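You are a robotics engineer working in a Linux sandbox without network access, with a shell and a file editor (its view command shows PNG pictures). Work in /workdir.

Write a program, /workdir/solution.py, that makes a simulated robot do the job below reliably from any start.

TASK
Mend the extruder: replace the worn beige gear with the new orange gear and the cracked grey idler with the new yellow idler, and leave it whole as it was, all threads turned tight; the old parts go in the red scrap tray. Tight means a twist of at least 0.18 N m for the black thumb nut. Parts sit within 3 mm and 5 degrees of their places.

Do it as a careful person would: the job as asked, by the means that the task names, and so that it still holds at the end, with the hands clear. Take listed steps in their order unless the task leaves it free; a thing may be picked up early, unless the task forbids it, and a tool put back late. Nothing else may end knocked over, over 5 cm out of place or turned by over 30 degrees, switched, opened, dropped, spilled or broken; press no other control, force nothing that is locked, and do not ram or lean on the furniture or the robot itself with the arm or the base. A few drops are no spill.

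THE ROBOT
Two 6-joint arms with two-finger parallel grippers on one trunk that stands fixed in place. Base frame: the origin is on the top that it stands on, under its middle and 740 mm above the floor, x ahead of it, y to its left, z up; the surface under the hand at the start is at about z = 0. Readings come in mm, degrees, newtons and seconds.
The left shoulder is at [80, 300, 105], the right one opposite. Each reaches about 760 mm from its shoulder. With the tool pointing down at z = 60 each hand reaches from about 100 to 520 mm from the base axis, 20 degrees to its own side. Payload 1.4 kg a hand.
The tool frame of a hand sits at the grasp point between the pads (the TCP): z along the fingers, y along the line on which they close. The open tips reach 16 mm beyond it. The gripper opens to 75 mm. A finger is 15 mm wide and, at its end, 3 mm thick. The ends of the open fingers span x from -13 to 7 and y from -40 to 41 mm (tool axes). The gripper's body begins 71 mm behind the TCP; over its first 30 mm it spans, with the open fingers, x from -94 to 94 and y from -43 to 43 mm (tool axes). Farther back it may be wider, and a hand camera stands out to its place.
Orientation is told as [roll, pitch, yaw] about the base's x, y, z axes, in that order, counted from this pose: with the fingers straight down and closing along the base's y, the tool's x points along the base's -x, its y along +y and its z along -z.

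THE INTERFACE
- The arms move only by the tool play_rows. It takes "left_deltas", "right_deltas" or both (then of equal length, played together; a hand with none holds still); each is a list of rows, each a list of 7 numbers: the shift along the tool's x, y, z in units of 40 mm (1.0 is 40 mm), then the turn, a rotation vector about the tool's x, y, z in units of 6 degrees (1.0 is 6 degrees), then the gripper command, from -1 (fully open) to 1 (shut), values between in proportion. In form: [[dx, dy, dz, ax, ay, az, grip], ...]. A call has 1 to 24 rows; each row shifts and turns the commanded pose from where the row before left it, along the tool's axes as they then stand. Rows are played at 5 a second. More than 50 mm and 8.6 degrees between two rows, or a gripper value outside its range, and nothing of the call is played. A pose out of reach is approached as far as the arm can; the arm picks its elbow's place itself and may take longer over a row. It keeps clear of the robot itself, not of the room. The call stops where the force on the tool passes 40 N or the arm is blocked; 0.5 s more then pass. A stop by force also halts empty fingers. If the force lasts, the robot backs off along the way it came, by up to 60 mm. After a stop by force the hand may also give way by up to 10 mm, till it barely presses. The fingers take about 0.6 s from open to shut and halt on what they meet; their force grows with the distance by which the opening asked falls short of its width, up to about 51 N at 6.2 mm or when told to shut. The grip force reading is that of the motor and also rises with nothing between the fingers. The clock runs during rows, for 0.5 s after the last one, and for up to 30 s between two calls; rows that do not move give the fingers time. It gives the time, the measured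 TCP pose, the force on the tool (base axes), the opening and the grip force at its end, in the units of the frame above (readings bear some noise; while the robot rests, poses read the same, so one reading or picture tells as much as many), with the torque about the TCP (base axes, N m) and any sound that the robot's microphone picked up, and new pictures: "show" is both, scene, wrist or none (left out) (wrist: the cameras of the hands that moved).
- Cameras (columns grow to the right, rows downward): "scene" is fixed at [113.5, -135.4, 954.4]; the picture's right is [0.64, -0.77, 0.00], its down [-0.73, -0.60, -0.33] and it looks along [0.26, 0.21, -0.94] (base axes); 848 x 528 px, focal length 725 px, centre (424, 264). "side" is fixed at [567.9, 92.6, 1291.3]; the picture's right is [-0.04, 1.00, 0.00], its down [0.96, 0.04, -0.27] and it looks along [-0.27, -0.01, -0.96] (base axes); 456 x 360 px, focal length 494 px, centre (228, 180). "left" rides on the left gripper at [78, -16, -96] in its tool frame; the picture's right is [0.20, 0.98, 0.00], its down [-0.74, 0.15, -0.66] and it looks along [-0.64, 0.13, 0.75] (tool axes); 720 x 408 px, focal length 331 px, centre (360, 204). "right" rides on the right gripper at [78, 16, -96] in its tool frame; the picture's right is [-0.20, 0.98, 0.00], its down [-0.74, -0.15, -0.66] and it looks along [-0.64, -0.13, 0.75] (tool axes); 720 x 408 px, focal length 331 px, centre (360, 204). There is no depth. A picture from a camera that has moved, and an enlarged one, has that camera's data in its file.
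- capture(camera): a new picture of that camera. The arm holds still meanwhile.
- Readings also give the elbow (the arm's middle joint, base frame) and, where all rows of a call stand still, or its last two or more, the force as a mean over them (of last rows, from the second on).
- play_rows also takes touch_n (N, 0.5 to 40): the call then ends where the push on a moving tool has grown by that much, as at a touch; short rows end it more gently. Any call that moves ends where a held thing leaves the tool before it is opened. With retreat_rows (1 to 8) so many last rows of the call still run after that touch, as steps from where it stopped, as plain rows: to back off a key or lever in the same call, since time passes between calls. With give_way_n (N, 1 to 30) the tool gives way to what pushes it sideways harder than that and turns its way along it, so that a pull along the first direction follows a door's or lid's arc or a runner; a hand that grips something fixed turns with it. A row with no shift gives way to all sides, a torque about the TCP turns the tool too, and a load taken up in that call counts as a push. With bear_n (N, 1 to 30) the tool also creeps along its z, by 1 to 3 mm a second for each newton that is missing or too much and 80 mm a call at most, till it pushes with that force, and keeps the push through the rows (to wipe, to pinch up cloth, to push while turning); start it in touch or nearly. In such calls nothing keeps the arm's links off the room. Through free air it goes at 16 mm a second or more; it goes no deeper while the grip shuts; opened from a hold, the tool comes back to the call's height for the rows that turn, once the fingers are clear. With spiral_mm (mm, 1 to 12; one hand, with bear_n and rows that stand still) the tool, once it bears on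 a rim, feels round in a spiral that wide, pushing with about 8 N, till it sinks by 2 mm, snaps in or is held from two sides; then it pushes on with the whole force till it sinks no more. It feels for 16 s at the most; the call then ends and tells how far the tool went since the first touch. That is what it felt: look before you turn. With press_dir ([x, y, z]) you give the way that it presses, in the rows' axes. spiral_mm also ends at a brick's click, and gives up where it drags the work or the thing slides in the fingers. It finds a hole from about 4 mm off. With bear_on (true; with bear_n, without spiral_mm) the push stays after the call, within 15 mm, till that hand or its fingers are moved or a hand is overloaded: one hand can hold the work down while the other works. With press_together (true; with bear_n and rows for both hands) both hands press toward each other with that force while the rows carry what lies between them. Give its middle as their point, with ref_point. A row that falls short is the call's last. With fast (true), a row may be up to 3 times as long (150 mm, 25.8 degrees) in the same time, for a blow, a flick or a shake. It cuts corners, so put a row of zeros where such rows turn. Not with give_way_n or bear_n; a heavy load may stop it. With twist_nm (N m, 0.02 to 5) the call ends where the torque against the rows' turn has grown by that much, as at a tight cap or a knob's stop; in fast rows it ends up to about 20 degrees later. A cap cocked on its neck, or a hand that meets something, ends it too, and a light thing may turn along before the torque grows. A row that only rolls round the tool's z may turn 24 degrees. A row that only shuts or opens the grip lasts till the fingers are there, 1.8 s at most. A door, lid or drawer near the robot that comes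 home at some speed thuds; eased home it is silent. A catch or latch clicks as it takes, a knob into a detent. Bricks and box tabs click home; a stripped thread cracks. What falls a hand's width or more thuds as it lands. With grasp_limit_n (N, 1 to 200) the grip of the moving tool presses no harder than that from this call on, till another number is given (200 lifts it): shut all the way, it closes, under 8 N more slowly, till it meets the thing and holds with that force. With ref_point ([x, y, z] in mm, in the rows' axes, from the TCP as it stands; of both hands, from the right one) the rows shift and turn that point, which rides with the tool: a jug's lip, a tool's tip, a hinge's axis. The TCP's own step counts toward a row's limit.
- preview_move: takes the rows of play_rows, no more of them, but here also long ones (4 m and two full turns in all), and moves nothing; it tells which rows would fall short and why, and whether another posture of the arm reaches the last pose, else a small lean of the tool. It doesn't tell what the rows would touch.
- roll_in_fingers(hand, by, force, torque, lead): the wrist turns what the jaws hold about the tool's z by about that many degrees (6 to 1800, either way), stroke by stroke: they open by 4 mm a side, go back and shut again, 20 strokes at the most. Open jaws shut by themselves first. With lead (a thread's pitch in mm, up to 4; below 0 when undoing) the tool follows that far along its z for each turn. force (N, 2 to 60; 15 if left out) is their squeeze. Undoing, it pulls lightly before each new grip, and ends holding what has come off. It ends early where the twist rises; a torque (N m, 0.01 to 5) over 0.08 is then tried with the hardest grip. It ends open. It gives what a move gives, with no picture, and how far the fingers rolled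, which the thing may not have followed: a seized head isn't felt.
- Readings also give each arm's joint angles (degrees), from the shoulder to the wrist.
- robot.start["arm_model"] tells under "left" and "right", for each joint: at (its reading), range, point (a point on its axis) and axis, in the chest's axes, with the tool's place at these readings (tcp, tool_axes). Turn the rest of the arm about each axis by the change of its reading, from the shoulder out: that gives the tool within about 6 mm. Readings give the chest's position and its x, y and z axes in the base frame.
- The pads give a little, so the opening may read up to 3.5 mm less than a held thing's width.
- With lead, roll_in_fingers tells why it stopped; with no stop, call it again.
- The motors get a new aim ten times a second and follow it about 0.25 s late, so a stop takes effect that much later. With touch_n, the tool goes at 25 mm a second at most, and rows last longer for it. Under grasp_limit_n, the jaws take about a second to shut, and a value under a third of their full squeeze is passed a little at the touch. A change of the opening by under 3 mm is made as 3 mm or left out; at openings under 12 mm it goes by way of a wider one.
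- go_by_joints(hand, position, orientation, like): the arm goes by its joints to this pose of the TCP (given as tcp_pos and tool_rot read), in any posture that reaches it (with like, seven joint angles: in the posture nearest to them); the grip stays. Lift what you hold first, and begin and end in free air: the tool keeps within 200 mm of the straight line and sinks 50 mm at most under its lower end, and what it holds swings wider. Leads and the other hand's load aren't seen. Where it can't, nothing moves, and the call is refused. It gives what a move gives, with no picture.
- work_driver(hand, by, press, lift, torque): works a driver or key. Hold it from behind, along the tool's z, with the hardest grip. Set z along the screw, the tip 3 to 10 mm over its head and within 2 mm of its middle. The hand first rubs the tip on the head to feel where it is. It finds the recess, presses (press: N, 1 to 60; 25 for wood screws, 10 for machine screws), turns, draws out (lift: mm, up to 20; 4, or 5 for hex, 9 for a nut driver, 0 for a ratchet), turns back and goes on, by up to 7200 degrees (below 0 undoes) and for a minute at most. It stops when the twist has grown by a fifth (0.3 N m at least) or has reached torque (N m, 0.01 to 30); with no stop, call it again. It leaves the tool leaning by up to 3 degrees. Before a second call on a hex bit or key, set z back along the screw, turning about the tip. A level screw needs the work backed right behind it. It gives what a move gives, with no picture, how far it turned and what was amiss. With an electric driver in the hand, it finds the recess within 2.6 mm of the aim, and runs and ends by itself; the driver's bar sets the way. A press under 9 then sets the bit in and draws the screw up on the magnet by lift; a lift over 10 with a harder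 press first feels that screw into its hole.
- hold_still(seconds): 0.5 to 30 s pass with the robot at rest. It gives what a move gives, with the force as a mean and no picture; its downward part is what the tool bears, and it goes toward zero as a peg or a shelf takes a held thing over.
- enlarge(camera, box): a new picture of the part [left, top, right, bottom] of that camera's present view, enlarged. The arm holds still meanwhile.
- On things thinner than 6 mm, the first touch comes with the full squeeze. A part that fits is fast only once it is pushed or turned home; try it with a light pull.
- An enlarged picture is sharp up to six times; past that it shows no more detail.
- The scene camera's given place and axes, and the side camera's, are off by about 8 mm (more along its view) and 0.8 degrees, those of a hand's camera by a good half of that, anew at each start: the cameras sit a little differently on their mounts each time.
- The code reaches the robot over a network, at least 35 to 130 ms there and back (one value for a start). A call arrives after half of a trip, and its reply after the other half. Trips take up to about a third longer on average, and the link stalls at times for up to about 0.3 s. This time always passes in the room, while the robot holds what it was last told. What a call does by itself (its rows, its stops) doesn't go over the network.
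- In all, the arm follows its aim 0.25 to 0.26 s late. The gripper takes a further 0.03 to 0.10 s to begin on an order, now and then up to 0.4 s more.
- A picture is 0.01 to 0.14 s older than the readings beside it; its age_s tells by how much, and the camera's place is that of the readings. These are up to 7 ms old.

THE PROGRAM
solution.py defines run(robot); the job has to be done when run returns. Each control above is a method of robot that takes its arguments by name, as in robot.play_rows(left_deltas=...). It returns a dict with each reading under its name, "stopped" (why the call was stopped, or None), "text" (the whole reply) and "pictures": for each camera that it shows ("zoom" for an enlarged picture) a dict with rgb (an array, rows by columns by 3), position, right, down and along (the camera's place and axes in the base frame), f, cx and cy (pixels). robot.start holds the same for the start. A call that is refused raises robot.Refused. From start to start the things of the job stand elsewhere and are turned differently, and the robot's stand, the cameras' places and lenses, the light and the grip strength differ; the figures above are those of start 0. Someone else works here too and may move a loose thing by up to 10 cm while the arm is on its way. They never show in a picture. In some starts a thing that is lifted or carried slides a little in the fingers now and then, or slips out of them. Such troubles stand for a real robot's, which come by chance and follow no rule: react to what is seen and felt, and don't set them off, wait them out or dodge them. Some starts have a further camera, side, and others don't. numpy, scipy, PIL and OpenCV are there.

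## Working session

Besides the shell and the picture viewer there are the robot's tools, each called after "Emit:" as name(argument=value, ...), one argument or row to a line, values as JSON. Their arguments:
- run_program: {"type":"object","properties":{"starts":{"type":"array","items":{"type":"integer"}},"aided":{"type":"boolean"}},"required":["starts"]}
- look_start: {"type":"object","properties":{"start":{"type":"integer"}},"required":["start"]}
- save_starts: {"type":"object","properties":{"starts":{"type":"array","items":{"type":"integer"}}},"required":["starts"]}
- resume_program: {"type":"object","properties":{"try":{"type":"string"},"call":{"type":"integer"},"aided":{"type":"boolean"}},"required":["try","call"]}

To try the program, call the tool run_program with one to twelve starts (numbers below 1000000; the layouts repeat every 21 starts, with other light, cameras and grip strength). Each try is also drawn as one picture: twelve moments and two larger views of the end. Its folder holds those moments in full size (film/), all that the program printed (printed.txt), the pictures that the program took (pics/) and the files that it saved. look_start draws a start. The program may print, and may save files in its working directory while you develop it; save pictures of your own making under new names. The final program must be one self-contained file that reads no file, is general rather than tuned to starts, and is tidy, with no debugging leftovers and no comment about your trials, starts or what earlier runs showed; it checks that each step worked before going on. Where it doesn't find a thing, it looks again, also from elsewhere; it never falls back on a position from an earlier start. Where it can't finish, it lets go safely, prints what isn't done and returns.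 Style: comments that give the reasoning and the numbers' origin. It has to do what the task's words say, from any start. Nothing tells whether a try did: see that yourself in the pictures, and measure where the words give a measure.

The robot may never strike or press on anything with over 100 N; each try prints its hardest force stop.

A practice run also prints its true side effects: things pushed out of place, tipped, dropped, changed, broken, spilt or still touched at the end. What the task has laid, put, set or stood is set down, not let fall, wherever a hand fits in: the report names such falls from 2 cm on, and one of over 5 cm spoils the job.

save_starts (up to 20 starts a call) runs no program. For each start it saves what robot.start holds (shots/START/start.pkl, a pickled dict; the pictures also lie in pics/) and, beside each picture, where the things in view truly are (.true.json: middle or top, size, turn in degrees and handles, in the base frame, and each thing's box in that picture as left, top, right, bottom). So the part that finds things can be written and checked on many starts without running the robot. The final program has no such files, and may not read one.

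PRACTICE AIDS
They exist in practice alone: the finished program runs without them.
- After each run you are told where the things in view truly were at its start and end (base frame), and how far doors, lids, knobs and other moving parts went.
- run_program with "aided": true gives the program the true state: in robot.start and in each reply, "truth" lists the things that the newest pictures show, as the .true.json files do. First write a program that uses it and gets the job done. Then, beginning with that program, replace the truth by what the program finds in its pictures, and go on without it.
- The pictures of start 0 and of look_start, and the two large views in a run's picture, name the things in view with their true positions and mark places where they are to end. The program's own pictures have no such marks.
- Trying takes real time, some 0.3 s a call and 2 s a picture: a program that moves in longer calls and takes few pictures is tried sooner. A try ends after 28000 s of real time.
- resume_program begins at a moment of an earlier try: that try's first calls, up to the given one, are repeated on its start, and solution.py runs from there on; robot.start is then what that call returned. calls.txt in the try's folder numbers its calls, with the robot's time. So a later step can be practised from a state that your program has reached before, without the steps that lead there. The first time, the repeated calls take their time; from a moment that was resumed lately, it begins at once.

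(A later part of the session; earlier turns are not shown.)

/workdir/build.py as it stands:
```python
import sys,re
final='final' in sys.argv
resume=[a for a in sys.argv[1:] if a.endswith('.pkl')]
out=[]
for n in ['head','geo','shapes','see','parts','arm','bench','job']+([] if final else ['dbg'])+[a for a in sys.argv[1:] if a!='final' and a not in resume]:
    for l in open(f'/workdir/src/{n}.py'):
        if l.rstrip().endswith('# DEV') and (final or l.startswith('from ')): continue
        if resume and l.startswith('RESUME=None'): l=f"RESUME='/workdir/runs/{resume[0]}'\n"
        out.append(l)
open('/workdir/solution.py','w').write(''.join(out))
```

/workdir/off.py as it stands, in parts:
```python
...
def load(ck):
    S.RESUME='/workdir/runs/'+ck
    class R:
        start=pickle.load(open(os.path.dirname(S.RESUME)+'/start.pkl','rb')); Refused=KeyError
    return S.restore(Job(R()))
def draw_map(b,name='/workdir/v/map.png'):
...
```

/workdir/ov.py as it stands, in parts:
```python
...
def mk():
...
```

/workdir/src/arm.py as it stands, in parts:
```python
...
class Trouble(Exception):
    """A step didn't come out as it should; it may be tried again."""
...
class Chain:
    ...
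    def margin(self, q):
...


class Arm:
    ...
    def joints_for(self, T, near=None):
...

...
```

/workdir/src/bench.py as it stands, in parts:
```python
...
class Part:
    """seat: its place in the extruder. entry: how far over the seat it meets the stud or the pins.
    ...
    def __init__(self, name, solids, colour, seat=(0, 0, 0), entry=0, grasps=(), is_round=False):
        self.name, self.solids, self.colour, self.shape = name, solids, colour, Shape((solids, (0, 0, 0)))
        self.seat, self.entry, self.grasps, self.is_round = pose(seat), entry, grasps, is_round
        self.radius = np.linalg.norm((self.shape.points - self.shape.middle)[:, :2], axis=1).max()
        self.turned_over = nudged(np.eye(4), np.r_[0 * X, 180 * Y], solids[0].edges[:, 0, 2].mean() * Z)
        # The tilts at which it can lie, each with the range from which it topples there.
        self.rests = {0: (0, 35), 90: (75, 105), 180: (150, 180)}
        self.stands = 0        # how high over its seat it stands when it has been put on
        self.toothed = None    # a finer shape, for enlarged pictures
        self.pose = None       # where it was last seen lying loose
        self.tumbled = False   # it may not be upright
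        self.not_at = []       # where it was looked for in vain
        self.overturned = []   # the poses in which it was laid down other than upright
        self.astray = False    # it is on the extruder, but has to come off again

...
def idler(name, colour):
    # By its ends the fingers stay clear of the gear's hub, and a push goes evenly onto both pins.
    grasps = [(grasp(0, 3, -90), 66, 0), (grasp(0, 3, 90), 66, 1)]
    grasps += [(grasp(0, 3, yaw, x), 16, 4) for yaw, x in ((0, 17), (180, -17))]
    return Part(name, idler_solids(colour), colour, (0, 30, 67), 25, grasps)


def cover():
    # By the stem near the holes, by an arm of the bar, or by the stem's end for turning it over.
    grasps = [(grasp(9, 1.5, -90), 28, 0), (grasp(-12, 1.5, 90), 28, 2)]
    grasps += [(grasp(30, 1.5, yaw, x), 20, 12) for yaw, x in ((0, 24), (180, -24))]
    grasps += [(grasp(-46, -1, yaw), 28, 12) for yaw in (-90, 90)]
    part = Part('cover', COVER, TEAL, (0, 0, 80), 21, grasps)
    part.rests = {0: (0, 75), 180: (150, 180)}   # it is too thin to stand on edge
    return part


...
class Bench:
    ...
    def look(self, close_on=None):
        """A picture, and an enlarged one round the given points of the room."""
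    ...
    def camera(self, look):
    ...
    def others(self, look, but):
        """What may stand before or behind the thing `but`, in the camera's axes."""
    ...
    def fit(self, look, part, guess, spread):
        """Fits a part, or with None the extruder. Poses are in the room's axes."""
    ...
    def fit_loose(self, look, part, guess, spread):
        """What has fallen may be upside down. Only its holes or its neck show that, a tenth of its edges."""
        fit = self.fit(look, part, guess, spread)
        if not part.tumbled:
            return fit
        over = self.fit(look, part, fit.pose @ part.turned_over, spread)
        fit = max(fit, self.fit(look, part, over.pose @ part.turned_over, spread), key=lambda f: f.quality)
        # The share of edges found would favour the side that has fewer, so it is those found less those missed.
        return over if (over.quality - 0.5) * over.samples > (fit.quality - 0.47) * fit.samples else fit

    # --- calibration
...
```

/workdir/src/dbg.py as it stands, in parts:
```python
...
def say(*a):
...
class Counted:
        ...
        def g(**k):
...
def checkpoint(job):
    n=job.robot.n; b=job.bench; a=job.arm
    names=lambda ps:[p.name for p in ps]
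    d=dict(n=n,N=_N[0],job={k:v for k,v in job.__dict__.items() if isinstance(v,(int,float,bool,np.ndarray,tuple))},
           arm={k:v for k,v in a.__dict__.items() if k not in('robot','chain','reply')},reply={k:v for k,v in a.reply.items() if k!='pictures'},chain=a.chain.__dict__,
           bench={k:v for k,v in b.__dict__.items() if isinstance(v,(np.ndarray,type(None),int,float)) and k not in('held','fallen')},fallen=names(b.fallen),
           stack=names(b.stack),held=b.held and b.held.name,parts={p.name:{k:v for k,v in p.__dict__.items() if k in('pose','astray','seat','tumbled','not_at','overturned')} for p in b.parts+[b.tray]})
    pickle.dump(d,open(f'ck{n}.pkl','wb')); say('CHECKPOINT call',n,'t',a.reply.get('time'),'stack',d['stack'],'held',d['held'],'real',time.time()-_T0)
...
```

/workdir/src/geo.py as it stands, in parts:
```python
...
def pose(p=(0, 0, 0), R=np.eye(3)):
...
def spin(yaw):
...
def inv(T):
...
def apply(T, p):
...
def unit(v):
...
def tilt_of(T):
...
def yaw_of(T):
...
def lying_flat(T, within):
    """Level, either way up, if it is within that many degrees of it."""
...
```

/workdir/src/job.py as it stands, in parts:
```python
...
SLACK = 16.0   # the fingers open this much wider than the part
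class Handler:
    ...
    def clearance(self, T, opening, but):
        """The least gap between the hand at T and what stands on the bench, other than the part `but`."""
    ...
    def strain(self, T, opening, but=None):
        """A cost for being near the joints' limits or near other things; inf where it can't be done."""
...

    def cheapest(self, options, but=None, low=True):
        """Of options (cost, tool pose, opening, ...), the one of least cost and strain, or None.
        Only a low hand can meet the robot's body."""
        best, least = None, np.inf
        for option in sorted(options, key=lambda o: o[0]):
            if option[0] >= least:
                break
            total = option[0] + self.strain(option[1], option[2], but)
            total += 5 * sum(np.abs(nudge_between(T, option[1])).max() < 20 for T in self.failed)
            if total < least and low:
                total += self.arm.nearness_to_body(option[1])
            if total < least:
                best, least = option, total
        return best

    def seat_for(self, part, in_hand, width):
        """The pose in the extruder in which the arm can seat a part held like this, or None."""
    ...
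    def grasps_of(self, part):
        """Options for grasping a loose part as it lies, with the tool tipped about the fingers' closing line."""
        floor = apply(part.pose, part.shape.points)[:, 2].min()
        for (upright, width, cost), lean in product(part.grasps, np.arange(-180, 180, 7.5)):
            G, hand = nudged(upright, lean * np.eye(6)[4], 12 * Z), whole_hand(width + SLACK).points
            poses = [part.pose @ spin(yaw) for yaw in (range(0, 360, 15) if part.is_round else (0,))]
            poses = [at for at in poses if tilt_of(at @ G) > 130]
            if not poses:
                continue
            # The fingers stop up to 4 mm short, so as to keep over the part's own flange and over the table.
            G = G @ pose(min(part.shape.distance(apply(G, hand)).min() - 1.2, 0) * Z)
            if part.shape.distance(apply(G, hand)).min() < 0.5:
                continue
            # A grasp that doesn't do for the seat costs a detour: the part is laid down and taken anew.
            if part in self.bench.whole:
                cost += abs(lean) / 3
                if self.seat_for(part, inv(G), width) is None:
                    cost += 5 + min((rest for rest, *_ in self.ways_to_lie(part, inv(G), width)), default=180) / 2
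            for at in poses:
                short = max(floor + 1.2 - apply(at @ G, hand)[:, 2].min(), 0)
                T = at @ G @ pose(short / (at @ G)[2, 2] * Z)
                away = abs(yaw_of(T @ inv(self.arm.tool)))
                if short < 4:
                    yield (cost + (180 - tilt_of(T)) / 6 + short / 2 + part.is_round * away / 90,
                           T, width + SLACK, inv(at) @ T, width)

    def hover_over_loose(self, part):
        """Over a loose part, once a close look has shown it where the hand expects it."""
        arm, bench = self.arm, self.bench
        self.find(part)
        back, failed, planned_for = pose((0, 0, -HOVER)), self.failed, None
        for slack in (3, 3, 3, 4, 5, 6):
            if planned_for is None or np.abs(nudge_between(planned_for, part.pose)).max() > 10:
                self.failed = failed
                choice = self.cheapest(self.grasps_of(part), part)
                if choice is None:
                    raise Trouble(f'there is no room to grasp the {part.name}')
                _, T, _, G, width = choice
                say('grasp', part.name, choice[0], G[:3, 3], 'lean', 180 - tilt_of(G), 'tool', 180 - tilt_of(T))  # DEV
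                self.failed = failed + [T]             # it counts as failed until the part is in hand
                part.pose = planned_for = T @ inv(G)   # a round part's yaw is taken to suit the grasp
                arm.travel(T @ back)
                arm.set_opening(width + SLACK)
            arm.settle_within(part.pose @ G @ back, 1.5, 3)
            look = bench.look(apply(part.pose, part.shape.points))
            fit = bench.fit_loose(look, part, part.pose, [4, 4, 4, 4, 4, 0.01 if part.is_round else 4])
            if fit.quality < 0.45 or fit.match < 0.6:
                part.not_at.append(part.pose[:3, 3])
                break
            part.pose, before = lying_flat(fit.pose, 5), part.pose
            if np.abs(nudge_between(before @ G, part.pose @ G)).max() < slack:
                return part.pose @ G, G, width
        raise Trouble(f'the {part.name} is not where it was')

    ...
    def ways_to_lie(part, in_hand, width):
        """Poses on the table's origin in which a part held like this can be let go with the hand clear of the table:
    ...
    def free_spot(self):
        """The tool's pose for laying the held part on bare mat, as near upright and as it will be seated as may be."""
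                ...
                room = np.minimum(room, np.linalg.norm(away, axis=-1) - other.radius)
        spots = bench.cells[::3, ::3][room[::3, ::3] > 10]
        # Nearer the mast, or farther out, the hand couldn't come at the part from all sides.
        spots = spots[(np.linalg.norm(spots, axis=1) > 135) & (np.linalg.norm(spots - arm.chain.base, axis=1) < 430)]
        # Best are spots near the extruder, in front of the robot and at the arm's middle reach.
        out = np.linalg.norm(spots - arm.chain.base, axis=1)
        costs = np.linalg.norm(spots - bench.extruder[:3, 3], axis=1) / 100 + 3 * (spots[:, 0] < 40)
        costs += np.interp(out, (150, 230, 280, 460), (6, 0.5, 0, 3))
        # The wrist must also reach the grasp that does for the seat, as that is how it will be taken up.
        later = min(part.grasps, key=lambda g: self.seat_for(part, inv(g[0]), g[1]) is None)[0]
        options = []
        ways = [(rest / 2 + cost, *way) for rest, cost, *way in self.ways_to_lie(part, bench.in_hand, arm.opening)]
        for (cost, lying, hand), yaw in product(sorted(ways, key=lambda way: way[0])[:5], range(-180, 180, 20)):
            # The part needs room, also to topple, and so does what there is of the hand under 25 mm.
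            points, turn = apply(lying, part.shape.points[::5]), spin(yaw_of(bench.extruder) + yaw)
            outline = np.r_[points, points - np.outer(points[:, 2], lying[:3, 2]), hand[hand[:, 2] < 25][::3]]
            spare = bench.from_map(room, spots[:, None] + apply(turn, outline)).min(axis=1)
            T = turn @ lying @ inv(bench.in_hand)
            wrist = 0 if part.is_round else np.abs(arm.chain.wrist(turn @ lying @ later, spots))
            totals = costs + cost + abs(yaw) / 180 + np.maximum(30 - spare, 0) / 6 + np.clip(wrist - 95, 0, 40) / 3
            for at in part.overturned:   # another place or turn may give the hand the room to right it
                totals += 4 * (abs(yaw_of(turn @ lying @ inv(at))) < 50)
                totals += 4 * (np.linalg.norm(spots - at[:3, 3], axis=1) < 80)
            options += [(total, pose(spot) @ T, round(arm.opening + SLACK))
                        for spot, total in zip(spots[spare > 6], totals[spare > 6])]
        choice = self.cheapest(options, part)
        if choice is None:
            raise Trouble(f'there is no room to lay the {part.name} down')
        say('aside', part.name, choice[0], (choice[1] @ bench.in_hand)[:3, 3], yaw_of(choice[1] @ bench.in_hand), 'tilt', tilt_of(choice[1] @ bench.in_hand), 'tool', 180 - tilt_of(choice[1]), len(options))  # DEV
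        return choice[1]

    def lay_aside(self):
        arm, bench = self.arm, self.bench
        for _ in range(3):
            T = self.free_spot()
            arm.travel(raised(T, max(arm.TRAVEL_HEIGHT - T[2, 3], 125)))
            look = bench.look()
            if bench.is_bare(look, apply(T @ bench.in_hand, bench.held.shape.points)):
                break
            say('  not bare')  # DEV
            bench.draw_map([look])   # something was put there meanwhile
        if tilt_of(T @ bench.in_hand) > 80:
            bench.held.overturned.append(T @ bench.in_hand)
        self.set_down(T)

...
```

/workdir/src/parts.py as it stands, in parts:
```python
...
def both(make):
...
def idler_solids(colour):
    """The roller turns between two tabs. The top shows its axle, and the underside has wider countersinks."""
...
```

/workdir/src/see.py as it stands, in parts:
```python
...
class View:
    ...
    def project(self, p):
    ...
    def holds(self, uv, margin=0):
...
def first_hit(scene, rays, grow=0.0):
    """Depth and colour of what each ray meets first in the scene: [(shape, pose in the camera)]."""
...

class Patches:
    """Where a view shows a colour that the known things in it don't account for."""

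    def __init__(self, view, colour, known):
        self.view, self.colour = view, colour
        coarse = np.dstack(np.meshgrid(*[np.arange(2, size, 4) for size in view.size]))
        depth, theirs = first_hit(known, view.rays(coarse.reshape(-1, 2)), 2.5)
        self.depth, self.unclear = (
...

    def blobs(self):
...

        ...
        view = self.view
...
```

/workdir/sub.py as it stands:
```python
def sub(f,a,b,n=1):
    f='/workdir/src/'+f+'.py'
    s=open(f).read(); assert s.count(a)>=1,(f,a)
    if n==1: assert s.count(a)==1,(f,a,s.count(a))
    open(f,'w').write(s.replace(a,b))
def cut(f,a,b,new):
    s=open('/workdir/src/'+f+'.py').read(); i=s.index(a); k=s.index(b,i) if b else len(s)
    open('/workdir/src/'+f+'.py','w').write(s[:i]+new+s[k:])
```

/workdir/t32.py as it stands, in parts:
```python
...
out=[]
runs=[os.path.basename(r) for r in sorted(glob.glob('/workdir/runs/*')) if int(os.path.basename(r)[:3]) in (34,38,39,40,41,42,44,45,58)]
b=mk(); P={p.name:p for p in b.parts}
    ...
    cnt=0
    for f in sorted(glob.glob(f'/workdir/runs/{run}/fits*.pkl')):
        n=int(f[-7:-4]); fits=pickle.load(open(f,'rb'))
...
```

```bash
cd /workdir && cat > t38.py <<'EOF'
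from off import *
j=load('058_start84/ck621.pkl'); b=j.bench; p=b.cover
print(p.pose[:3,3],yaw_of(p.pose), b.nut.pose[:3,3])
for G,w,c in p.grasps:
    T=p.pose@G; q=j.arm.joints_for(T)
    print(G[:3,3],c,'seat',j.seat_for(p,inv(G),w) is not None,'q',q,'margin',j.arm.chain.margin(q),'gap',j.clearance(T,w+SLACK,p),'strain',j.strain(T,w+SLACK,p))
draw_map(b)
EOF
python3 t38.py; sed -n 1030,1046p runs/058_start84/log.txt | cut -c1-250
```

```text
[176.69 140.67   1.8 ] 120.48856362437716 [169.54  39.66   1.09]
[ 0.   9.  17.5] 0 seat True q [ 43.94  -9.91 138.93  50.43  89.04  73.58] margin 36.06814753895887 gap -6.292727227319126 strain inf
[  0.  -12.   17.5] 2 seat False q [ 63.1  -11.58 140.26  50.79  89.04 -87.26] margin 30.740415618402736 gap 9.022815817426116 strain 2.084028927801719
[24.  30.  17.5] 12 seat True q [  64.13  -30.01  151.45   58.11   89.04 -176.23] margin -58.227731717144934 gap 9.034957214845036 strain inf
[-24.   30.   17.5] 12 seat False q [ 61.72   3.6  126.18  49.6   89.04   1.36] margin 38.40261737874449 gap 6.444156155982597 strain 3.8890906908121816
[  0. -46.  15.] 12 seat False q [ 30.31  -4.76 135.14  49.04  89.04  59.96] margin 38.956666613094434 gap -6.292727227319112 strain inf
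[  0. -46.  15.] 12 seat False q [ 53.21 -11.12 140.52  50.06  89.04 -97.14] margin 20.856939768967635 gap -4.9936371888915385 strain inf
CHECKPOINT call 621 t 946.30 stack ['new gear', 'new idler'] held None real 896.31
  play 10 [-0.18  0.17  0.97 -0.58 -0.21 -0.25] [1.4, 2.8, -3.7] -0.08 43.20 None 
  resync [-0.16  0.11  0.85 -0.3  -0.22 -0.22] None 
  play 3 [ 0.41 -0.22  0.71  0.53  0.84  0.65] [-3.3, 2.7, -3.4] 0.08 43.20 None 
  play 1 [ 0.44 -0.23  0.72  0.52  0.74  0.57] [-3.1, 3.0, -3.8] 0.06 43.20 None 
  play 2 [ 0.15 -0.2   0.68  0.42  0.34  0.38] [-2.3, 1.2, -1.7] 0.05 75.00 None 
  play 10 [-0.12 -0.8  -0.56  0.41 -0.52 -0.51] [2.8, 0.9, 2.6] -0.04 75.00 None 
LOOK 76 t 955.90 tcp [184.82 145.56 133.37]
  fit 76 cover q 0.89 n 229 match 0.95 area 7385 [ 2.31  2.01 -5.31  3.25  0.01 -0.41]
  fit 76 cover q 0.89 n 229 match 0.96 area 7383 [ 0.16 -0.32 -7.63  3.38 -0.2  -0.03]
  fit 76 cover q 0.87 n 229 match 0.95 area 7415 [ -0.43  -0.03  -7.12   2.95  -0.27 -14.83]
  fit 76 cover q 0.88 n 229 match 0.95 area 7428 [ 1.13 -2.53 -6.45  2.33  0.91 15.4 ]
  fit 76 cover q 0.27 n 262 match 0.66 area 7564 [ -5.     0.61  -5.25  24.27  -5.28 -12.18]
down on cover 0.82 [173.57 141.59  -2.93] [120.08   3.25]
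grasp cover 7.00 [  0.  -12.   17.5] lean 0.00 tool 0.00
  play 3 [-0.42 -0.59  1.15 -0.81 -0.54 -0.72] [-1.4, 3.8, -3.9] -0.05 75.00 None 
  resync [-0.39 -0.59  1.1  -0.57 -0.55 -0.7 ] None 
```

View /workdir/v/map.png

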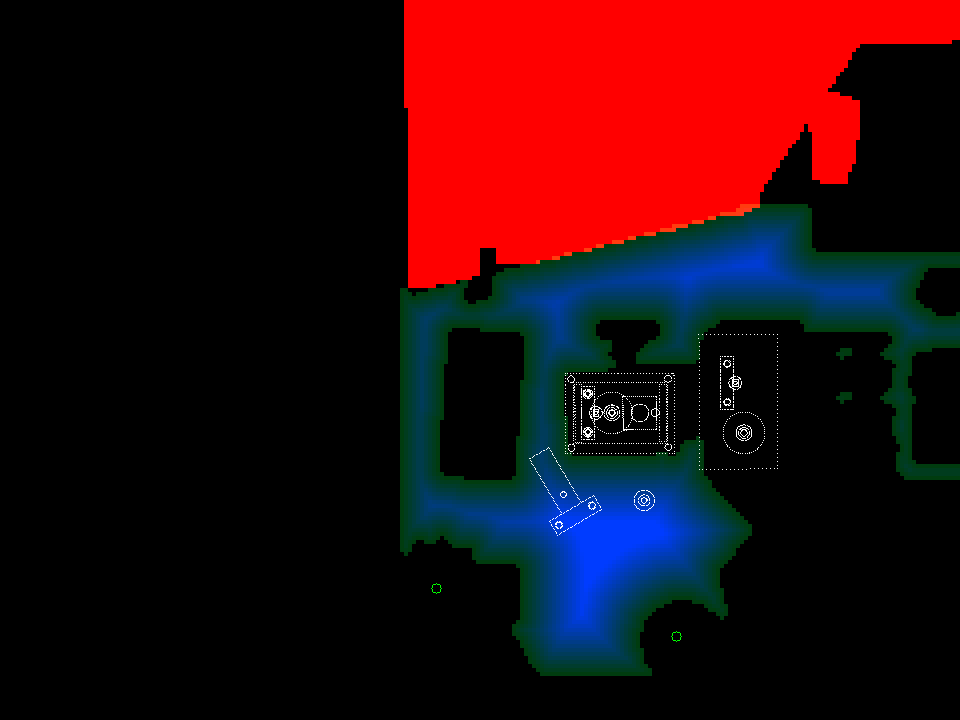

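```bash
cd /workdir && mkdir -p old/v10 && cp -r src old/v10/ && python3 - <<'EOF'
from sub import sub
sub('see','''class Patches:''','''def ring_contrast(view, T, radius):
    """The step in colour across three quarters of a circle within 0.8 mm of a pose's origin (in the camera).
    Grain, and the blur of other edges, show as much just outside the circle, so that is taken off."""
    log = np.log(cv2.GaussianBlur(view.rgb, (0, 0), 0.1 * view.f / T[2, 3]) + 10)
    centres = np.array([[(x, y, 0)] for x, y in product(np.linspace(-0.8, 0.8, 17), repeat=2)])
    ways = np.array([spin(angle)[:3, 0] for angle in range(0, 360, 8)])
    inner, outer, beyond = (cv2.remap(log, np.float32(view.project(apply(T, centres + (radius + out) * ways))),
                                      None, cv2.INTER_LINEAR) for out in (-0.25, 0.25, 0.75))
    steps = np.linalg.norm(inner - outer, axis=2) - 2 * np.linalg.norm(outer - beyond, axis=2)
    return np.percentile(steps, 25, axis=1).max()


class Patches:''')
sub('bench','''        self.toothed = None    # a finer shape, for enlarged pictures
''','''        self.toothed = None    # a finer shape, for enlarged pictures
        self.pin_holes = []    # their middles on its top
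''')
sub('bench','''        self.overturned = []   # the poses in which it was laid down other than upright
''','''        self.laid = []         # the poses in which it has been laid aside
''')
sub('bench','''    return Part(name, idler_solids(colour), colour, (0, 30, 67), 25, grasps)
''','''    part = Part(name, idler_solids(colour), colour, (0, 30, 67), 25, grasps)
    part.pin_holes = both(lambda side: (24 * side, 0, 13))
    return part
''')
sub('bench','''    part.rests = {0: (0, 75), 180: (150, 180)}   # it is too thin to stand on edge
''','''    part.pin_holes = both(lambda side: (24 * side, 30, 8))
    part.rests = {0: (0, 75), 180: (150, 180)}   # it is too thin to stand on edge
''')
sub('bench','''        """What has fallen may be upside down. Only its holes or its neck show that, a tenth of its edges."""''',
'''        """What has fallen may be upside down. Only its holes, its hub or its neck show that."""''')
sub('bench','''        # The share of edges found would favour the side that has fewer, so it is those found less those missed.
        return over if (over.quality - 0.5) * over.samples > (fit.quality - 0.47) * fit.samples else fit
''','''        if part.pin_holes:
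            return over if self.holes_belie(look, part, fit.pose) else fit
        # The share of edges found would favour the side that has fewer, so it is those found less those missed.
        return over if (over.quality - 0.5) * over.samples > (fit.quality - 0.47) * fit.samples else fit

    def holes_belie(self, look, part, T):
        """Do the pins' holes show that the part is the other way up? Only its underside is countersunk to a radius of
        4.5 mm. That rim has a contrast of 0.1 or more from near by, and the plain top one of 0.02 at most."""
        view, seen = look.views[-1], inv(self.camera(look)) @ T
        faces_top = seen[:3, 2] @ apply(seen, part.shape.middle) < 0
        contrasts = []
        for middle in part.pin_holes:
            at = (seen if faces_top else seen @ part.turned_over) @ pose(middle)
            p = at[:3, 3]
            hidden = first_hit(self.others(look, part), p[None] / p[2], 4.0)[0][0] < p[2]
            if view.holds(view.project(p), 6 * view.f / p[2]) and unit(p) @ at[:3, 2] < -0.5 and not hidden:
                contrasts.append(ring_contrast(view, at, 4.5))
        say('  holes', faces_top, np.array(contrasts))  # DEV
        return bool(contrasts) and (np.mean(contrasts) > 0.045) == faces_top
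''')
sub('job','''    def cheapest(self, options, but=None, low=True):
        """Of options (cost, tool pose, opening, ...), the one of least cost and strain, or None.
        Only a low hand can meet the robot's body."""''','''    def cheapest(self, options, but=None, low=True, further=lambda T: 0):
        """Of options (cost, tool pose, opening, ...), the one of least cost, further cost and strain, or None.
        Only a low hand can meet the robot's body."""''')
sub('job','''            if total < least and low:
''','''            if total < least:
                total += further(option[1])
            if total < least and low:
''')
sub('job','''                    cost += 5 + min((rest for rest, *_ in self.ways_to_lie(part, inv(G), width)), default=180) / 2
''','''                    cost += 5 + 2 * len(part.laid)
                    cost += min((rest for rest, *_ in self.ways_to_lie(part, inv(G), width)), default=180) / 2
''')
sub('job','''            if fit.quality < 0.45 or fit.match < 0.6:
''','''            if min(fit.quality, fit.match) < 0.45 or fit.quality + fit.match < 1.1:   # glare may take half its colour
''')
sub('job','''        # The wrist must also reach the grasp that does for the seat, as that is how it will be taken up.
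        later = min(part.grasps, key=lambda g: self.seat_for(part, inv(g[0]), g[1]) is None)[0]
        options = []
''','''        # The grasp that does for the seat needs room and the wrist's reach too, as that is how it will be taken up.
        later, width, _ = min(part.grasps, key=lambda g: self.seat_for(part, inv(g[0]), g[1]) is None)

        def hemmed_in(T):
            at = lying_flat(T @ bench.in_hand, 80)
            return 12 * (not part.is_round and tilt_of(at) < 5 and self.strain(at @ later, width + SLACK, part) > 8)

        options = []
''')
sub('job','''            for at in part.overturned:   # another place or turn may give the hand the room to right it
''','''            for at in part.laid:   # another place or turn may give the hand the room that it lacked
''')
sub('job','''        choice = self.cheapest(options, part)
        if choice is None:
            raise Trouble(f'there is no room to lay''','''        choice = self.cheapest(options, part, further=hemmed_in)
        if choice is None:
            raise Trouble(f'there is no room to lay''')
sub('job','''        if tilt_of(T @ bench.in_hand) > 80:
            bench.held.overturned.append(T @ bench.in_hand)
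''','''        bench.held.laid.append(T @ bench.in_hand)
''')
sub('dbg',"'overturned'","'laid'")
EOF
grep -n "def lying_flat" -A14 src/geo.py; python3 build.py
cat > t39.py <<'EOF'
from off import *
import time
for ck in ('058_start84/ck608.pkl','058_start84/ck648.pkl'):
    j=load(ck); b=j.bench; p=b.cover; t=time.time()
    T=j.free_spot(); at=T@b.in_hand; print(at[:3,3],yaw_of(at),tilt_of(at),time.time()-t)
    p.pose=lying_flat(at,40); b.held=None; p.laid.append(at)
    c=j.cheapest(j.grasps_of(p),p); print(c[0],c[3][:3,3])
EOF
python3 t39.py
cat > t40.py <<'EOF'
from ov import *
# holes_belie on all stored looks: prints verdicts that say "underside seen"
runs=[os.path.basename(r) for r in sorted(glob.glob('/workdir/runs/*')) if int(os.path.basename(r)[:3]) in (34,38,39,40,41,42,44,45,58)]
b0=mk(); res=[]
for run in runs:
    for f in sorted(glob.glob(f'/workdir/runs/{run}/fits*.pkl')):
        n=int(f[-7:-4]); fits=pickle.load(open(f,'rb'))
        for name in ('cover','new idler'):
            if name not in fits or fits[name][0]<.5 or not os.path.exists(f.replace('fits','look')): continue
            b,l=load('/workdir/runs/'+run,n,b0); p={p.name:p for p in b.parts}[name]
            if len(l.views)<2 or p in b.stack: continue
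            got=[]; B.say=lambda *a:got.append(a)
            b.holes_belie(l,p,l.cam@fits[name][1]); c=got[0][2]
            res.append((run[:3]+'_'+run[9:],n,name[0],c.mean() if len(c) else None,'H' if b.held is p else 'f' if fits[name][1][2,3]>170 else 'n'))
print(len(res),'unseen',sum(r[3] is None for r in res))
fl=('058_84','039_8','040_8','034_8','034_6','038_6')
print('other runs, top:',' '.join(f'{r[0]}:{r[1]}{r[2]}{r[4]}={r[3]:.3f}' for r in sorted([r for r in res if r[3] is not None and r[0] not in fl],key=lambda r:-r[3])[:8]))
for k in fl: print(k,' '.join(f'{r[1]}{r[2]}{r[4]}={r[3]:.2f}' for r in res if r[0]==k and r[3] is not None)[:520])
EOF
time python3 t40.py
```

```text
78:def lying_flat(T, within):
79-    """Level, either way up, if it is within that many degrees of it."""
80-    over = pose(R=DOWN) if tilt_of(T) > 90 else pose()
81-    return levelled(T @ over) @ over if tilt_of(T @ over) < within else T
[131.39 107.69   0.  ] -39.75102654991677 2.699869328381916e-06 1.2189772129058838
0.0 [ 0.   9.  17.5]
[131.39 107.69   0.  ] -39.75102654991677 0.0 0.9555268287658691
0.0 [-0.   9.  17.5]
848 unseen 91
other runs, top: 045_102:65cf=0.040 045_102:73cf=0.030 045_102:79cf=0.029 045_102:71cf=0.027 045_102:69cf=0.027 045_102:31cf=0.024 045_102:67cf=0.020 045_102:33cf=0.016
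058_84 17cf=0.42 19cn=0.13 40nn=-0.02 41nn=-0.01 42nH=-0.01 43nH=-0.01 46cf=0.26 47cn=0.28 48cn=0.78 50cf=0.22 51cn=0.29 54cf=0.22 55cn=0.31 56cn=0.32 57cH=0.29 61cn=0.15 62cn=0.17 63cH=0.17 72cf=0.06 73cn=0.21 77cn=0.65 78cn=0.64 82cn=0.64 83cn=0.58 87cn=0.71 88cn=0.72 92cn=0.63 93cn=0.65 97cn=0.80 98cn=0.69 102cn=0.78 106cn=0.67 107cn=0.70 111cn=0.66 112cn=0.60 121cn=0.65 125cn=0.65 126cn=0.63 130cn=0.62 131cn=0.66 135cn=0.66 136cn=0.61 140cn=0.64 141cn=0.53 145cn=0.57 146cn=0.67 150cn=0.65 151cn=0.76 155cn=0.73 156cn=0
039_8 77cf=0.03 78cn=0.31 79cn=0.21 80cH=0.35 83cf=0.09 84cn=0.16 85cn=0.17 86cH=0.21 89cf=0.15 90cn=0.17 91cn=0.17 92cH=0.23 95cf=0.25 96cn=0.16 97cn=0.18 98cH=0.20 101cf=0.19 102cn=0.18 103cn=0.18 104cH=0.20 107cf=0.06 108cn=0.15 109cn=0.13 110cH=0.22 113cf=0.08 114cn=0.15 115cn=0.17 116cH=0.20
040_8 83cf=0.04 84cn=0.14 85cn=0.18 87cf=0.09 88cn=0.14 89cn=0.13 90cH=0.19 94cn=0.28 99cf=0.21 100cn=0.21 107cf=0.01 108cn=-0.01 109cH=-0.00 110cH=-0.00 111cH=-0.00
034_8 15cH=0.00 43nn=-0.00 44nn=-0.00 45nH=0.00 48nf=-0.00 49nf=-0.01 51nn=-0.02 52nn=-0.01 53nf=-0.01 55nn=-0.00 56nn=-0.01 57nn=-0.00 58nH=-0.01 61nn=-0.01 62nH=-0.01 65nn=-0.01 66nH=-0.02 67nH=-0.02 68nH=-0.01 71cn=-0.00 72cH=-0.00 83cn=0.30 84cn=0.15 85cH=0.33 86cH=0.36
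034_6 15cH=0.00 51nn=-0.01 52nH=-0.00 56nn=0.25 57nH=0.17 58nH=0.22 59nH=0.21 60nH=0.18 61nH=0.18
038_6 64nf=0.10 71nn=0.01 72nH=-0.00 79nn=0.19 83nn=0.11 84nn=0.21 85nn=-0.00 86nn=-0.00 87nH=-0.00 90nf=-0.00 91nn=-0.00 92nH=-0.01 93nH=-0.02 94nH=-0.02
real	0m54.541s
user	0m49.761s
sys	0m5.817s
```

```bash
cd /workdir && python3 build.py 058_start84/ck371.pkl
```

```text
(no output)
```

Emit:
resume_program(
  try="058_start84",
  call=371,
  aided=true,
)

```text
start 84: the program ran to its end; ended at 1589 s after 709 calls; force stops 0; side effects: none; picture: runs/060_start84/film.png
truly, at the start (base frame, mm): orange gear middle [329.0, 250.0, 24.0], turned 66.0 degrees; yellow idler middle [376.0, 65.0, 6.0], turned 178.0 degrees; extruder cover middle [280.0, 70.0, 84.0], turned -90.0 degrees; black thumb nut middle [280.0, 80.0, 94.0], turned -90.0 degrees; worn beige gear middle [280.0, 80.0, 67.0], turned -90.0 degrees; cracked grey idler middle [280.0, 105.0, 73.0], turned -90.0 degrees; red scrap tray top [295.0, -78.0, 4.0], turned -90.0 degrees; stepper driver middle [340.0, -228.0, 18.0], turned -90.0 degrees; fan bridge middle [425.0, -380.0, 23.0], turned -90.0 degrees; bridge rest middle [425.0, -380.0, 6.0], turned -90.0 degrees; stepper driver middle [290.0, -228.0, 18.0], turned -90.0 degrees; spares board middle [291.0, 244.0, 11.0], turned -95.0 degrees; stepper driver middle [340.0, -176.0, 18.0], turned -90.0 degrees; driver holder middle [290.0, -202.0, 6.0], turned -90.0 degrees; stepper driver middle [290.0, -176.0, 18.0], turned -90.0 degrees; controller leaflet middle [579.0, -380.0, 133.0], turned -90.0 degrees
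truly, at the end (base frame, mm): orange gear middle [280.0, 80.0, 67.0], turned 27.0 degrees; yellow idler middle [280.0, 105.0, 73.0], turned -90.0 degrees; extruder cover middle [191.0, 97.0, 50.0], turned -111.0 degrees; black thumb nut middle [172.0, 43.0, 7.0], turned -157.0 degrees; worn beige gear middle [257.0, -84.0, 16.0], turned -85.0 degrees; cracked grey idler middle [319.0, -69.0, 10.0], turned -90.0 degrees; red scrap tray top [295.0, -78.0, 4.0], turned -90.0 degrees; stepper driver middle [340.0, -228.0, 18.0], turned -90.0 degrees; fan bridge middle [425.0, -380.0, 23.0], turned -90.0 degrees; bridge rest middle [425.0, -380.0, 6.0], turned -90.0 degrees; stepper driver middle [290.0, -228.0, 18.0], turned -90.0 degrees; stepper driver middle [340.0, -176.0, 18.0], turned -90.0 degrees; driver holder middle [290.0, -202.0, 6.0], turned -90.0 degrees; stepper driver middle [290.0, -176.0, 18.0], turned -90.0 degrees; controller leaflet middle [579.0, -380.0, 133.0], turned -90.0 degrees; steel thumb nut middle [235.0, -228.0, 13.0], turned -90.0 degrees
truly, parts that move: motor pinion turns from 0 (shut) to 360 (open) degrees: 0 at the start, 0 to 0 on the way, 0 at the end
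Trouble: the cover was not found
Trouble: the cover was not found
Trouble: the cover was not found
Trouble: the cover was not found
Trouble: the cover was not found
Trouble: the cover was not found
Trouble: the cover was not found
Trouble: the cover was not found
Trouble: the cover was not found
Trouble: the cover was not found
Trouble: the cover was not found
Trouble: the cover was not found
Not done: the cover is not fitted; the thumb nut is not fitted; the thumb nut is not tight
```

```bash
cd /workdir && grep -nE "CHECKPOINT|TROUBLE|^grasp|^aside|down on|in hand|sight|holes|truth|set down" runs/060_start84/log.txt | awk '/truth/{k=$4 $5 $6 $NF; if (int($NF/15)==p) next; p=int($NF/15)} {print}' | cut -c1-150 | head -120
```

```text
1:  truth extruder cover [129.0, 103.0, 4.0] 10.00 180
33:down on cover 0.51 [115.66 100.54   4.85] [99.84  4.7 ]
40:  holes True [0.19]
41:down on, closer 0.84 [116.84  99.62  10.39] 177.49
43:grasp cover 153.76 [  0.     4.78 -10.26] lean 165.00 tool 15.00
63:  holes False []
70:  truth extruder cover [127.0, 110.0, 17.0] 9.00 178
72:  truth extruder cover [127.0, 105.0, 137.0] 9.00 180
74:  truth extruder cover [127.0, 106.0, 137.0] 9.00 179
82:  holes False []
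83:  in hand cover 0.65 [7.9  0.08 9.14] [   0.23 -166.16   -0.29]
84:CHECKPOINT call 397 t 634.30 stack ['new gear', 'new idler'] held cover real 615.31
88:aside cover 95.70 [129.85  98.21  11.65] -71.55 tilt 174.99 tool 8.84 4618
101:  set down 5.32 3.32
104:  set down 8.47 2.41
107:  truth extruder cover [142.0, 104.0, 4.0] 10.00 180
111:CHECKPOINT call 410 t 652.20 stack ['new gear', 'new idler'] held None real 639.86
144:down on cover 0.64 [127.32 101.42  -2.21] [100.25   3.14]
151:  holes True [0.26 0.11]
152:down on, closer 0.82 [129.16 102.29  10.3 ] 179.36
154:grasp cover 155.76 [  0.     4.78 -10.26] lean 165.00 tool 15.00
174:  holes False []
181:  truth extruder cover [138.0, 112.0, 17.0] 10.00 178
183:  truth extruder cover [138.0, 107.0, 137.0] 10.00 180
193:  holes False []
194:  in hand cover 0.67 [ 6.86 -0.03  9.32] [   0.41 -165.65    0.4 ]
195:CHECKPOINT call 436 t 685.50 stack ['new gear', 'new idler'] held cover real 672.69
198:aside cover 97.47 [143.45   0.28  11.77] 6.09 tilt 174.96 tool 9.35 4585
199:  truth extruder cover [140.0, 18.0, 138.0] 109.00 174
211:  set down 5.20 3.21
214:  set down 8.78 2.79
217:  truth extruder cover [141.0, 10.0, 4.0] 109.00 180
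221:CHECKPOINT call 448 t 704.60 stack ['new gear', 'new idler'] held None real 697.35
254:down on cover 0.63 [141.92  -1.26   0.92] [-160.72    1.27]
261:  holes True [0.04 0.06]
262:down on, closer 0.80 [141.94  -0.81   9.67] 179.63
267:grasp cover 77.38 [  0.   -53.6  -10.16] lean 150.00 tool 30.00
290:  holes False []
300:  holes False []
309:  truth extruder cover [138.0, 13.0, 13.0] 110.00 178
321:  holes False []
325:  holes False []
329:  holes False []
333:  holes False []
337:  holes False []
338:  in hand cover 0.57 [-43.78   0.59  36.56] [  -0.89 -150.61    0.7 ]
339:CHECKPOINT call 480 t 746.00 stack ['new gear', 'new idler'] held cover real 735.77
345:aside cover 101.68 [ 60.2  128.48  11.83] 65.05 tilt 174.96 tool 24.40 3373
358:  set down 2.89 0.89
361:  set down 4.90 -1.12
362:  truth extruder cover [57.0, 129.0, 4.0] 171.00 180
364:  set down 7.24 -2.82
371:CHECKPOINT call 496 t 768.50 stack ['new gear', 'new idler'] held None real 759.39
406:down on cover 0.68 [ 64.41 125.05   0.63] [-99.21   1.32]
413:  holes True [0.08 0.09]
414:down on, closer 0.88 [ 63.8  125.56  10.5 ] 179.38
416:grasp cover 78.48 [ -0.   -55.95  -9.97] lean 142.50 tool 37.50
438:  holes False []
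451:  holes False []
460:  truth extruder cover [63.0, 131.0, 18.0] 170.00 179
472:  holes False []
473:  in hand cover 0.97 [39.48 -0.06 44.68] [-170.28    0.04  -57.78]
474:CHECKPOINT call 530 t 817.40 stack ['new gear', 'new idler'] held cover real 801.89
478:aside cover 48.28 [185.4   86.21  38.74] 160.00 tilt 75.00 tool 67.52 1694
479:  truth extruder cover [154.0, 231.0, 122.0] -97.00 136
481:  truth extruder cover [302.0, 140.0, 123.0] 138.00 82
483:  truth extruder cover [243.0, 82.0, 180.0] 138.00 73
489:  truth extruder cover [190.0, 100.0, 104.0] -104.00 91
495:  set down 8.14 6.14
502:CHECKPOINT call 543 t 850.20 stack ['new gear', 'new idler'] held None real 844.15
521:down on cover 0.09 [181.76  75.57  45.01] [159.87  64.1 ]
549:down on cover 0.20 [187.69  92.48  40.15] [-19.54  89.88]
582:sight cover 0.21 [188.81  92.88  38.06] [-20.7   89.82]
611:sight cover 0.20 [186.21  41.29  25.41] [175.33  12.91]
640:sight cover 0.22 [189.63  90.63  36.29] [-19.85  89.46]
641:TROUBLE the cover was not found 
642:CHECKPOINT call 605 t 932.30 stack ['new gear', 'new idler'] held None real 917.46
673:sight cover 0.22 [187.55  91.87  37.37] [-20.31  89.7 ]
702:sight cover 0.16 [184.37  45.82  35.8 ] [175.93  38.43]
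731:sight cover 0.23 [188.25  89.88  36.65] [-19.86  89.62]
732:TROUBLE the cover was not found 
733:CHECKPOINT call 648 t 990.90 stack ['new gear', 'new idler'] held None real 973.39
764:sight cover 0.23 [188.68  92.99  37.97] [-20.25  89.84]
793:sight cover 0.29 [186.65  36.35  30.34] [175.19   8.58]
822:sight cover 0.20 [189.59  90.87  38.39] [-14.91  91.15]
823:TROUBLE the cover was not found 
824:CHECKPOINT call 691 t 1050.30 stack ['new gear', 'new idler'] held None real 1031.30
855:sight cover 0.23 [186.78  91.33  36.92] [-20.18  89.74]
884:sight cover 0.15 [189.13  89.87  36.71] [-25.26  90.64]
913:sight cover 0.24 [188.37  90.67  36.66] [-19.81  89.54]
914:TROUBLE the cover was not found 
915:CHECKPOINT call 734 t 1109.00 stack ['new gear', 'new idler'] held None real 1089.14
946:sight cover 0.23 [188.62  92.96  38.18] [-20.24  89.89]
975:sight cover 0.20 [187.87  40.81  26.39] [175.12  14.2 ]
1004:sight cover 0.21 [190.79  32.63  14.25] [-179.02   10.93]
1005:TROUBLE the cover was not found 
1006:CHECKPOINT call 777 t 1167.60 stack ['new gear', 'new idler'] held None real 1147.55
1037:sight cover 0.22 [187.85  92.17  38.18] [-20.24  89.97]
1066:sight cover 0.24 [188.79  37.34  30.48] [176.03   8.47]
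1095:sight cover 0.23 [188.52  90.6   36.96] [-20.06  89.37]
1096:TROUBLE the cover was not found 
1097:CHECKPOINT call 820 t 1228.00 stack ['new gear', 'new idler'] held None real 1208.34
1128:sight cover 0.18 [188.56  92.74  37.05] [-20.24  89.69]
1157:sight cover 0.19 [188.24  42.66  25.07] [176.64  10.73]
1186:sight cover 0.24 [189.94  90.67  36.36] [-19.6   89.53]
1187:TROUBLE the cover was not found 
1188:CHECKPOINT call 863 t 1287.60 stack ['new gear', 'new idler'] held None real 1267.45
1219:sight cover 0.24 [187.84  92.19  38.64] [-20.64  90.07]
1248:sight cover 0.25 [188.12  31.88  28.35] [176.25  11.77]
1277:sight cover 0.23 [188.71  90.34  37.49] [-20.11  89.68]
1278:TROUBLE the cover was not found 
1279:CHECKPOINT call 906 t 1348.00 stack ['new gear', 'new idler'] held None real 1327.79
1310:sight cover 0.20 [188.7   92.61  37.39] [-20.16  89.84]
1339:sight cover 0.20 [189.21  92.1   41.56] [-20.34  90.67]
1368:sight cover 0.14 [189.27  91.33  37.52] [-19.82  89.58]
1369:TROUBLE the cover was not found 
1370:CHECKPOINT call 949 t 1407.40 stack ['new gear', 'new idler'] held None real 1386.53
1401:sight cover 0.21 [187.81  92.25  38.27] [-19.81  89.86]
1430:sight cover 0.13 [198.99  50.83  20.37] [-168.28   32.46]
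1459:sight cover 0.21 [188.92  90.58  37.01] [-20.52  89.37]
```

View /workdir/runs/060_start84/film.png

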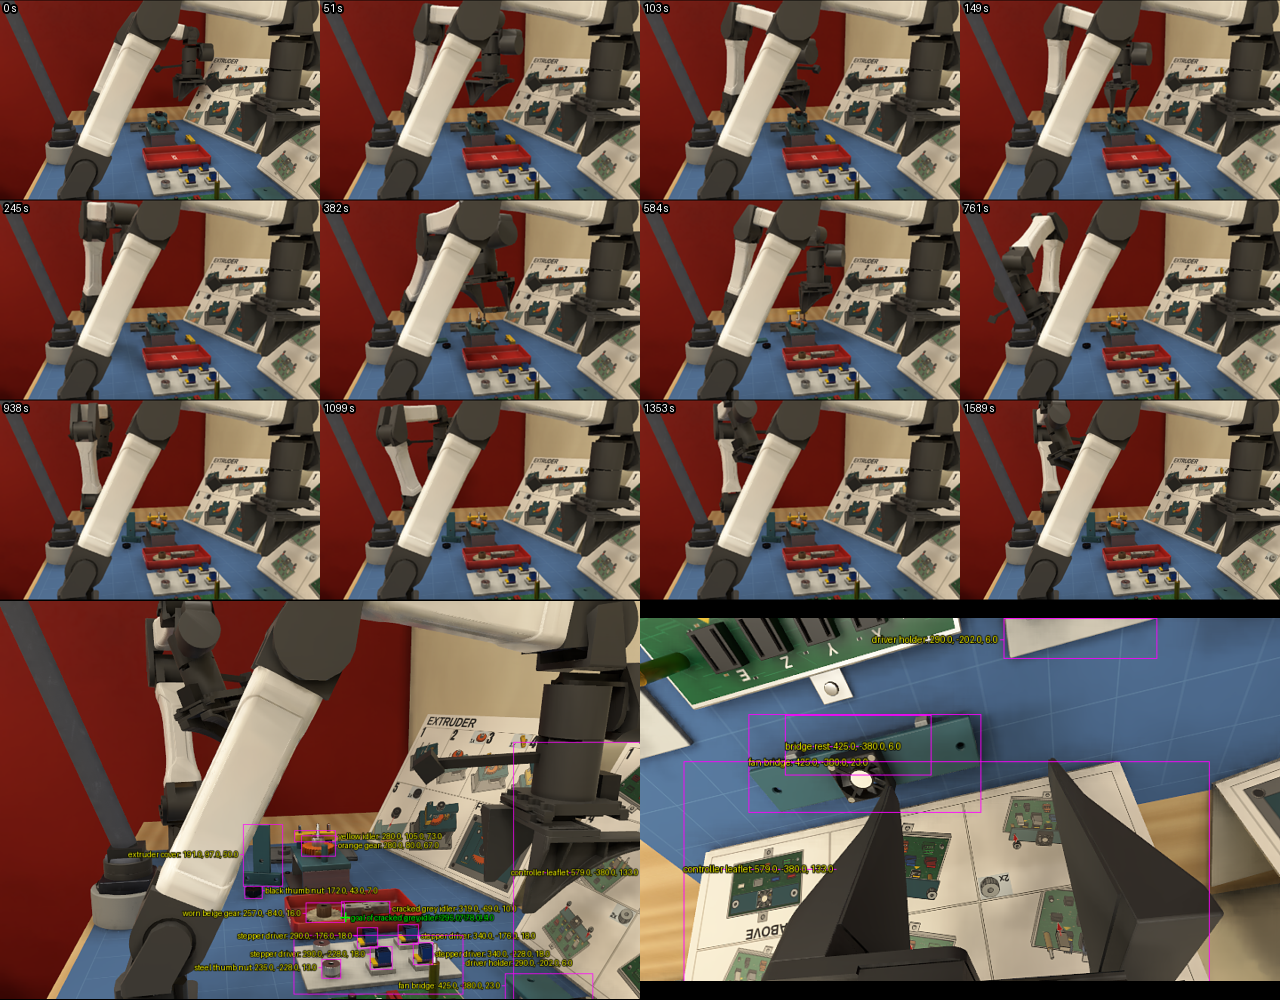

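```bash
cd /workdir && sed -n 478,550p runs/060_start84/log.txt | cut -c1-170 | grep -v "fit .* q 0\.[0-3]"; python3 ov.py 060_start84 $(sed -n 502,560p runs/060_start84/log.txt | awk '/^LOOK/{print $2}' | head -2)
```

```text
aside cover 48.28 [185.4   86.21  38.74] 160.00 tilt 75.00 tool 67.52 1694
  truth extruder cover [154.0, 231.0, 122.0] -97.00 136
  play 57 [ 50.49  15.81 -41.19 106.37  87.29  -2.81] [-1.2, -0.9, -2.4] -0.08 27.00 None 
  truth extruder cover [302.0, 140.0, 123.0] 138.00 82
  play 57 [ -0.3    6.43 -15.89  43.43  37.46  -1.  ] [1.1, 3.3, 1.1] 0.08 27.00 None 
  truth extruder cover [243.0, 82.0, 180.0] 138.00 73
  play 57 [-0.23  0.83 -0.21 -1.16  0.94  1.45] [2.5, 0.8, 1.9] 0.08 27.30 None 
  truth extruder cover [243.0, 81.0, 181.0] 138.00 73
  play 1 [-0.2   0.72 -0.02 -1.96  0.86  1.76] [2.7, 1.4, 1.6] 0.04 27.30 None 
  truth extruder cover [243.0, 81.0, 181.0] 138.00 73
LOOK 66 t 835.80 tcp [226.75 110.35 217.88]
  truth extruder cover [190.0, 100.0, 104.0] -104.00 91
  play 20 [-0.48  0.1   0.94 -0.42 -0.92  0.24] [-3.0, -0.5, -3.0] 0.02 27.30 None 
  truth extruder cover [193.0, 100.0, 78.0] -128.00 92
  play 3 [-0.32 -0.68 -0.53  0.3  -0.72  0.05] [0.9, 1.4, 0.9] -0.01 27.30 None 
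  truth extruder cover [191.0, 97.0, 50.0] -121.00 91
  play 15 [-0.44 -0.87 -1.46  1.7  -2.4   0.34] [0.0, 1.4, 6.6] -0.04 27.30 None 
  set down 8.14 6.14
  truth extruder cover [191.0, 97.0, 50.0] -128.00 91
  play 3 [-0.45 -0.2  -0.51  0.41 -2.39  0.03] [0.4, -0.4, 2.8] 0.02 27.30 None 
  truth extruder cover [191.0, 97.0, 50.0] -111.00 90
  play 2 [-0.27 -0.24 -0.49  0.24 -0.79  0.17] [0.9, 1.3, 0.3] -0.01 43.20 None 
  truth extruder cover [191.0, 97.0, 50.0] 69.00 90
  play 8 [ 0.59 -0.44  0.97 -1.03 -1.    0.97] [-5.2, -2.9, -1.0] 0.07 43.20 None 
CHECKPOINT call 543 t 850.20 stack ['new gear', 'new idler'] held None real 844.15
  truth extruder cover [191.0, 97.0, 50.0] 69.00 90
  truth extruder cover [191.0, 97.0, 50.0] -111.00 90
  truth extruder cover [191.0, 97.0, 50.0] -111.00 90
  truth extruder cover [191.0, 97.0, 50.0] -111.00 90
  play 18 [ 0.25 -0.86  0.98 -0.35 -0.89  0.13] [-5.5, 1.1, -4.3] -0.04 43.20 None 
  truth extruder cover [191.0, 97.0, 50.0] -111.00 90
  resync [ 0.16 -0.68  0.79 -0.25 -0.54  0.11] None 
  truth extruder cover [191.0, 97.0, 50.0] -111.00 90
  play 15 [-0.34  0.96 -0.52  0.29 -0.23 -0.71] [3.5, -3.8, 1.0] -0.06 43.20 None 
  truth extruder cover [191.0, 97.0, 50.0] -111.00 90
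  play 1 [-0.34  0.96 -0.52  0.29 -0.23 -0.71] [2.7, -3.7, 2.6] -0.02 43.20 None 
  truth extruder cover [191.0, 97.0, 50.0] -111.00 90
  play 2 [-0.42  1.06 -0.58  0.39 -0.21 -0.69] [-0.3, 0.2, -0.3] 0.00 75.00 None 
  truth extruder cover [191.0, 97.0, 50.0] -111.00 90
  play 10 [-0.57 -0.2  -0.99  0.61 -0.63 -0.44] [1.4, -0.3, 2.3] -0.04 75.00 None 
  truth extruder cover [191.0, 97.0, 50.0] -111.00 90
LOOK 67 t 864.50 tcp [186.88  79.63 134.05]
  fit 67 cover q 0.64 n 248 match 0.82 area 1706 [0.47 2.47 5.19 9.35 0.62 0.25]
down on cover 0.09 [181.76  75.57  45.01] [159.87  64.1 ]
  truth extruder cover [191.0, 97.0, 50.0] -111.00 90
  truth extruder cover [191.0, 97.0, 50.0] -111.00 90
  truth extruder cover [191.0, 97.0, 50.0] -111.00 90
  play 3 [-0.21 -0.37  0.87 -0.38 -0.54 -0.09] [-0.3, 4.7, -3.5] -0.05 75.00 None 
  truth extruder cover [191.0, 97.0, 50.0] -111.00 90
  resync [-0.22 -0.35  0.82 -0.21 -0.53 -0.1 ] None 
  truth extruder cover [191.0, 97.0, 50.0] -111.00 90
  play 5 [ 0.28 -0.76  0.93 -0.37  0.19 -1.18] [-3.3, 4.3, -3.6] -0.06 75.00 None 
  truth extruder cover [191.0, 97.0, 50.0] -111.00 90
  play 1 [ 0.24 -0.7   0.84 -0.3   0.11 -0.71] [-3.0, 5.6, -4.3] -0.07 75.00 None 
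  truth extruder cover [191.0, 97.0, 50.0] -111.00 90
  play 10 [-0.53 -0.9  -0.52  0.21 -0.42 -0.44] [1.2, 0.5, 2.9] -0.06 75.00 None 
  truth extruder cover [191.0, 97.0, 50.0] -111.00 90
LOOK 68 t 872.40 tcp [185.61  81.51 134.82]
  fit 68 cover q 0.63 n 261 match 0.52 area 5849 [ 1.83  3.32 -3.95 -0.06 -9.74 -0.58]
  fit 68 cover q 0.64 n 261 match 0.51 area 5850 [ 0.11  3.3  -3.63 -0.14  5.25 -0.55]
  fit 68 cover q 0.66 n 261 match 0.50 area 5791 [-1.47  3.84  4.03  0.06 -9.74  0.73]
  fit 68 cover q 0.66 n 261 match 0.50 area 5835 [0.48 3.73 3.35 0.13 5.22 0.78]
  fit 68 cover q 0.65 n 261 match 0.50 area 5840 [ 0.18  3.6   4.35  0.21 20.21  0.73]
  fit 68 cover q 0.65 n 261 match 0.50 area 5840 [ -3.59   3.56   2.9   -0.07 -24.72   0.76]
  fit 68 cover q 0.63 n 261 match 0.52 area 5852 [  3.58   3.23  -3.12   0.03 -24.7   -0.63]
down on cover 0.20 [187.69  92.48  40.15] [-19.54  89.88]
  truth extruder cover [191.0, 97.0, 50.0] -111.00 90
```

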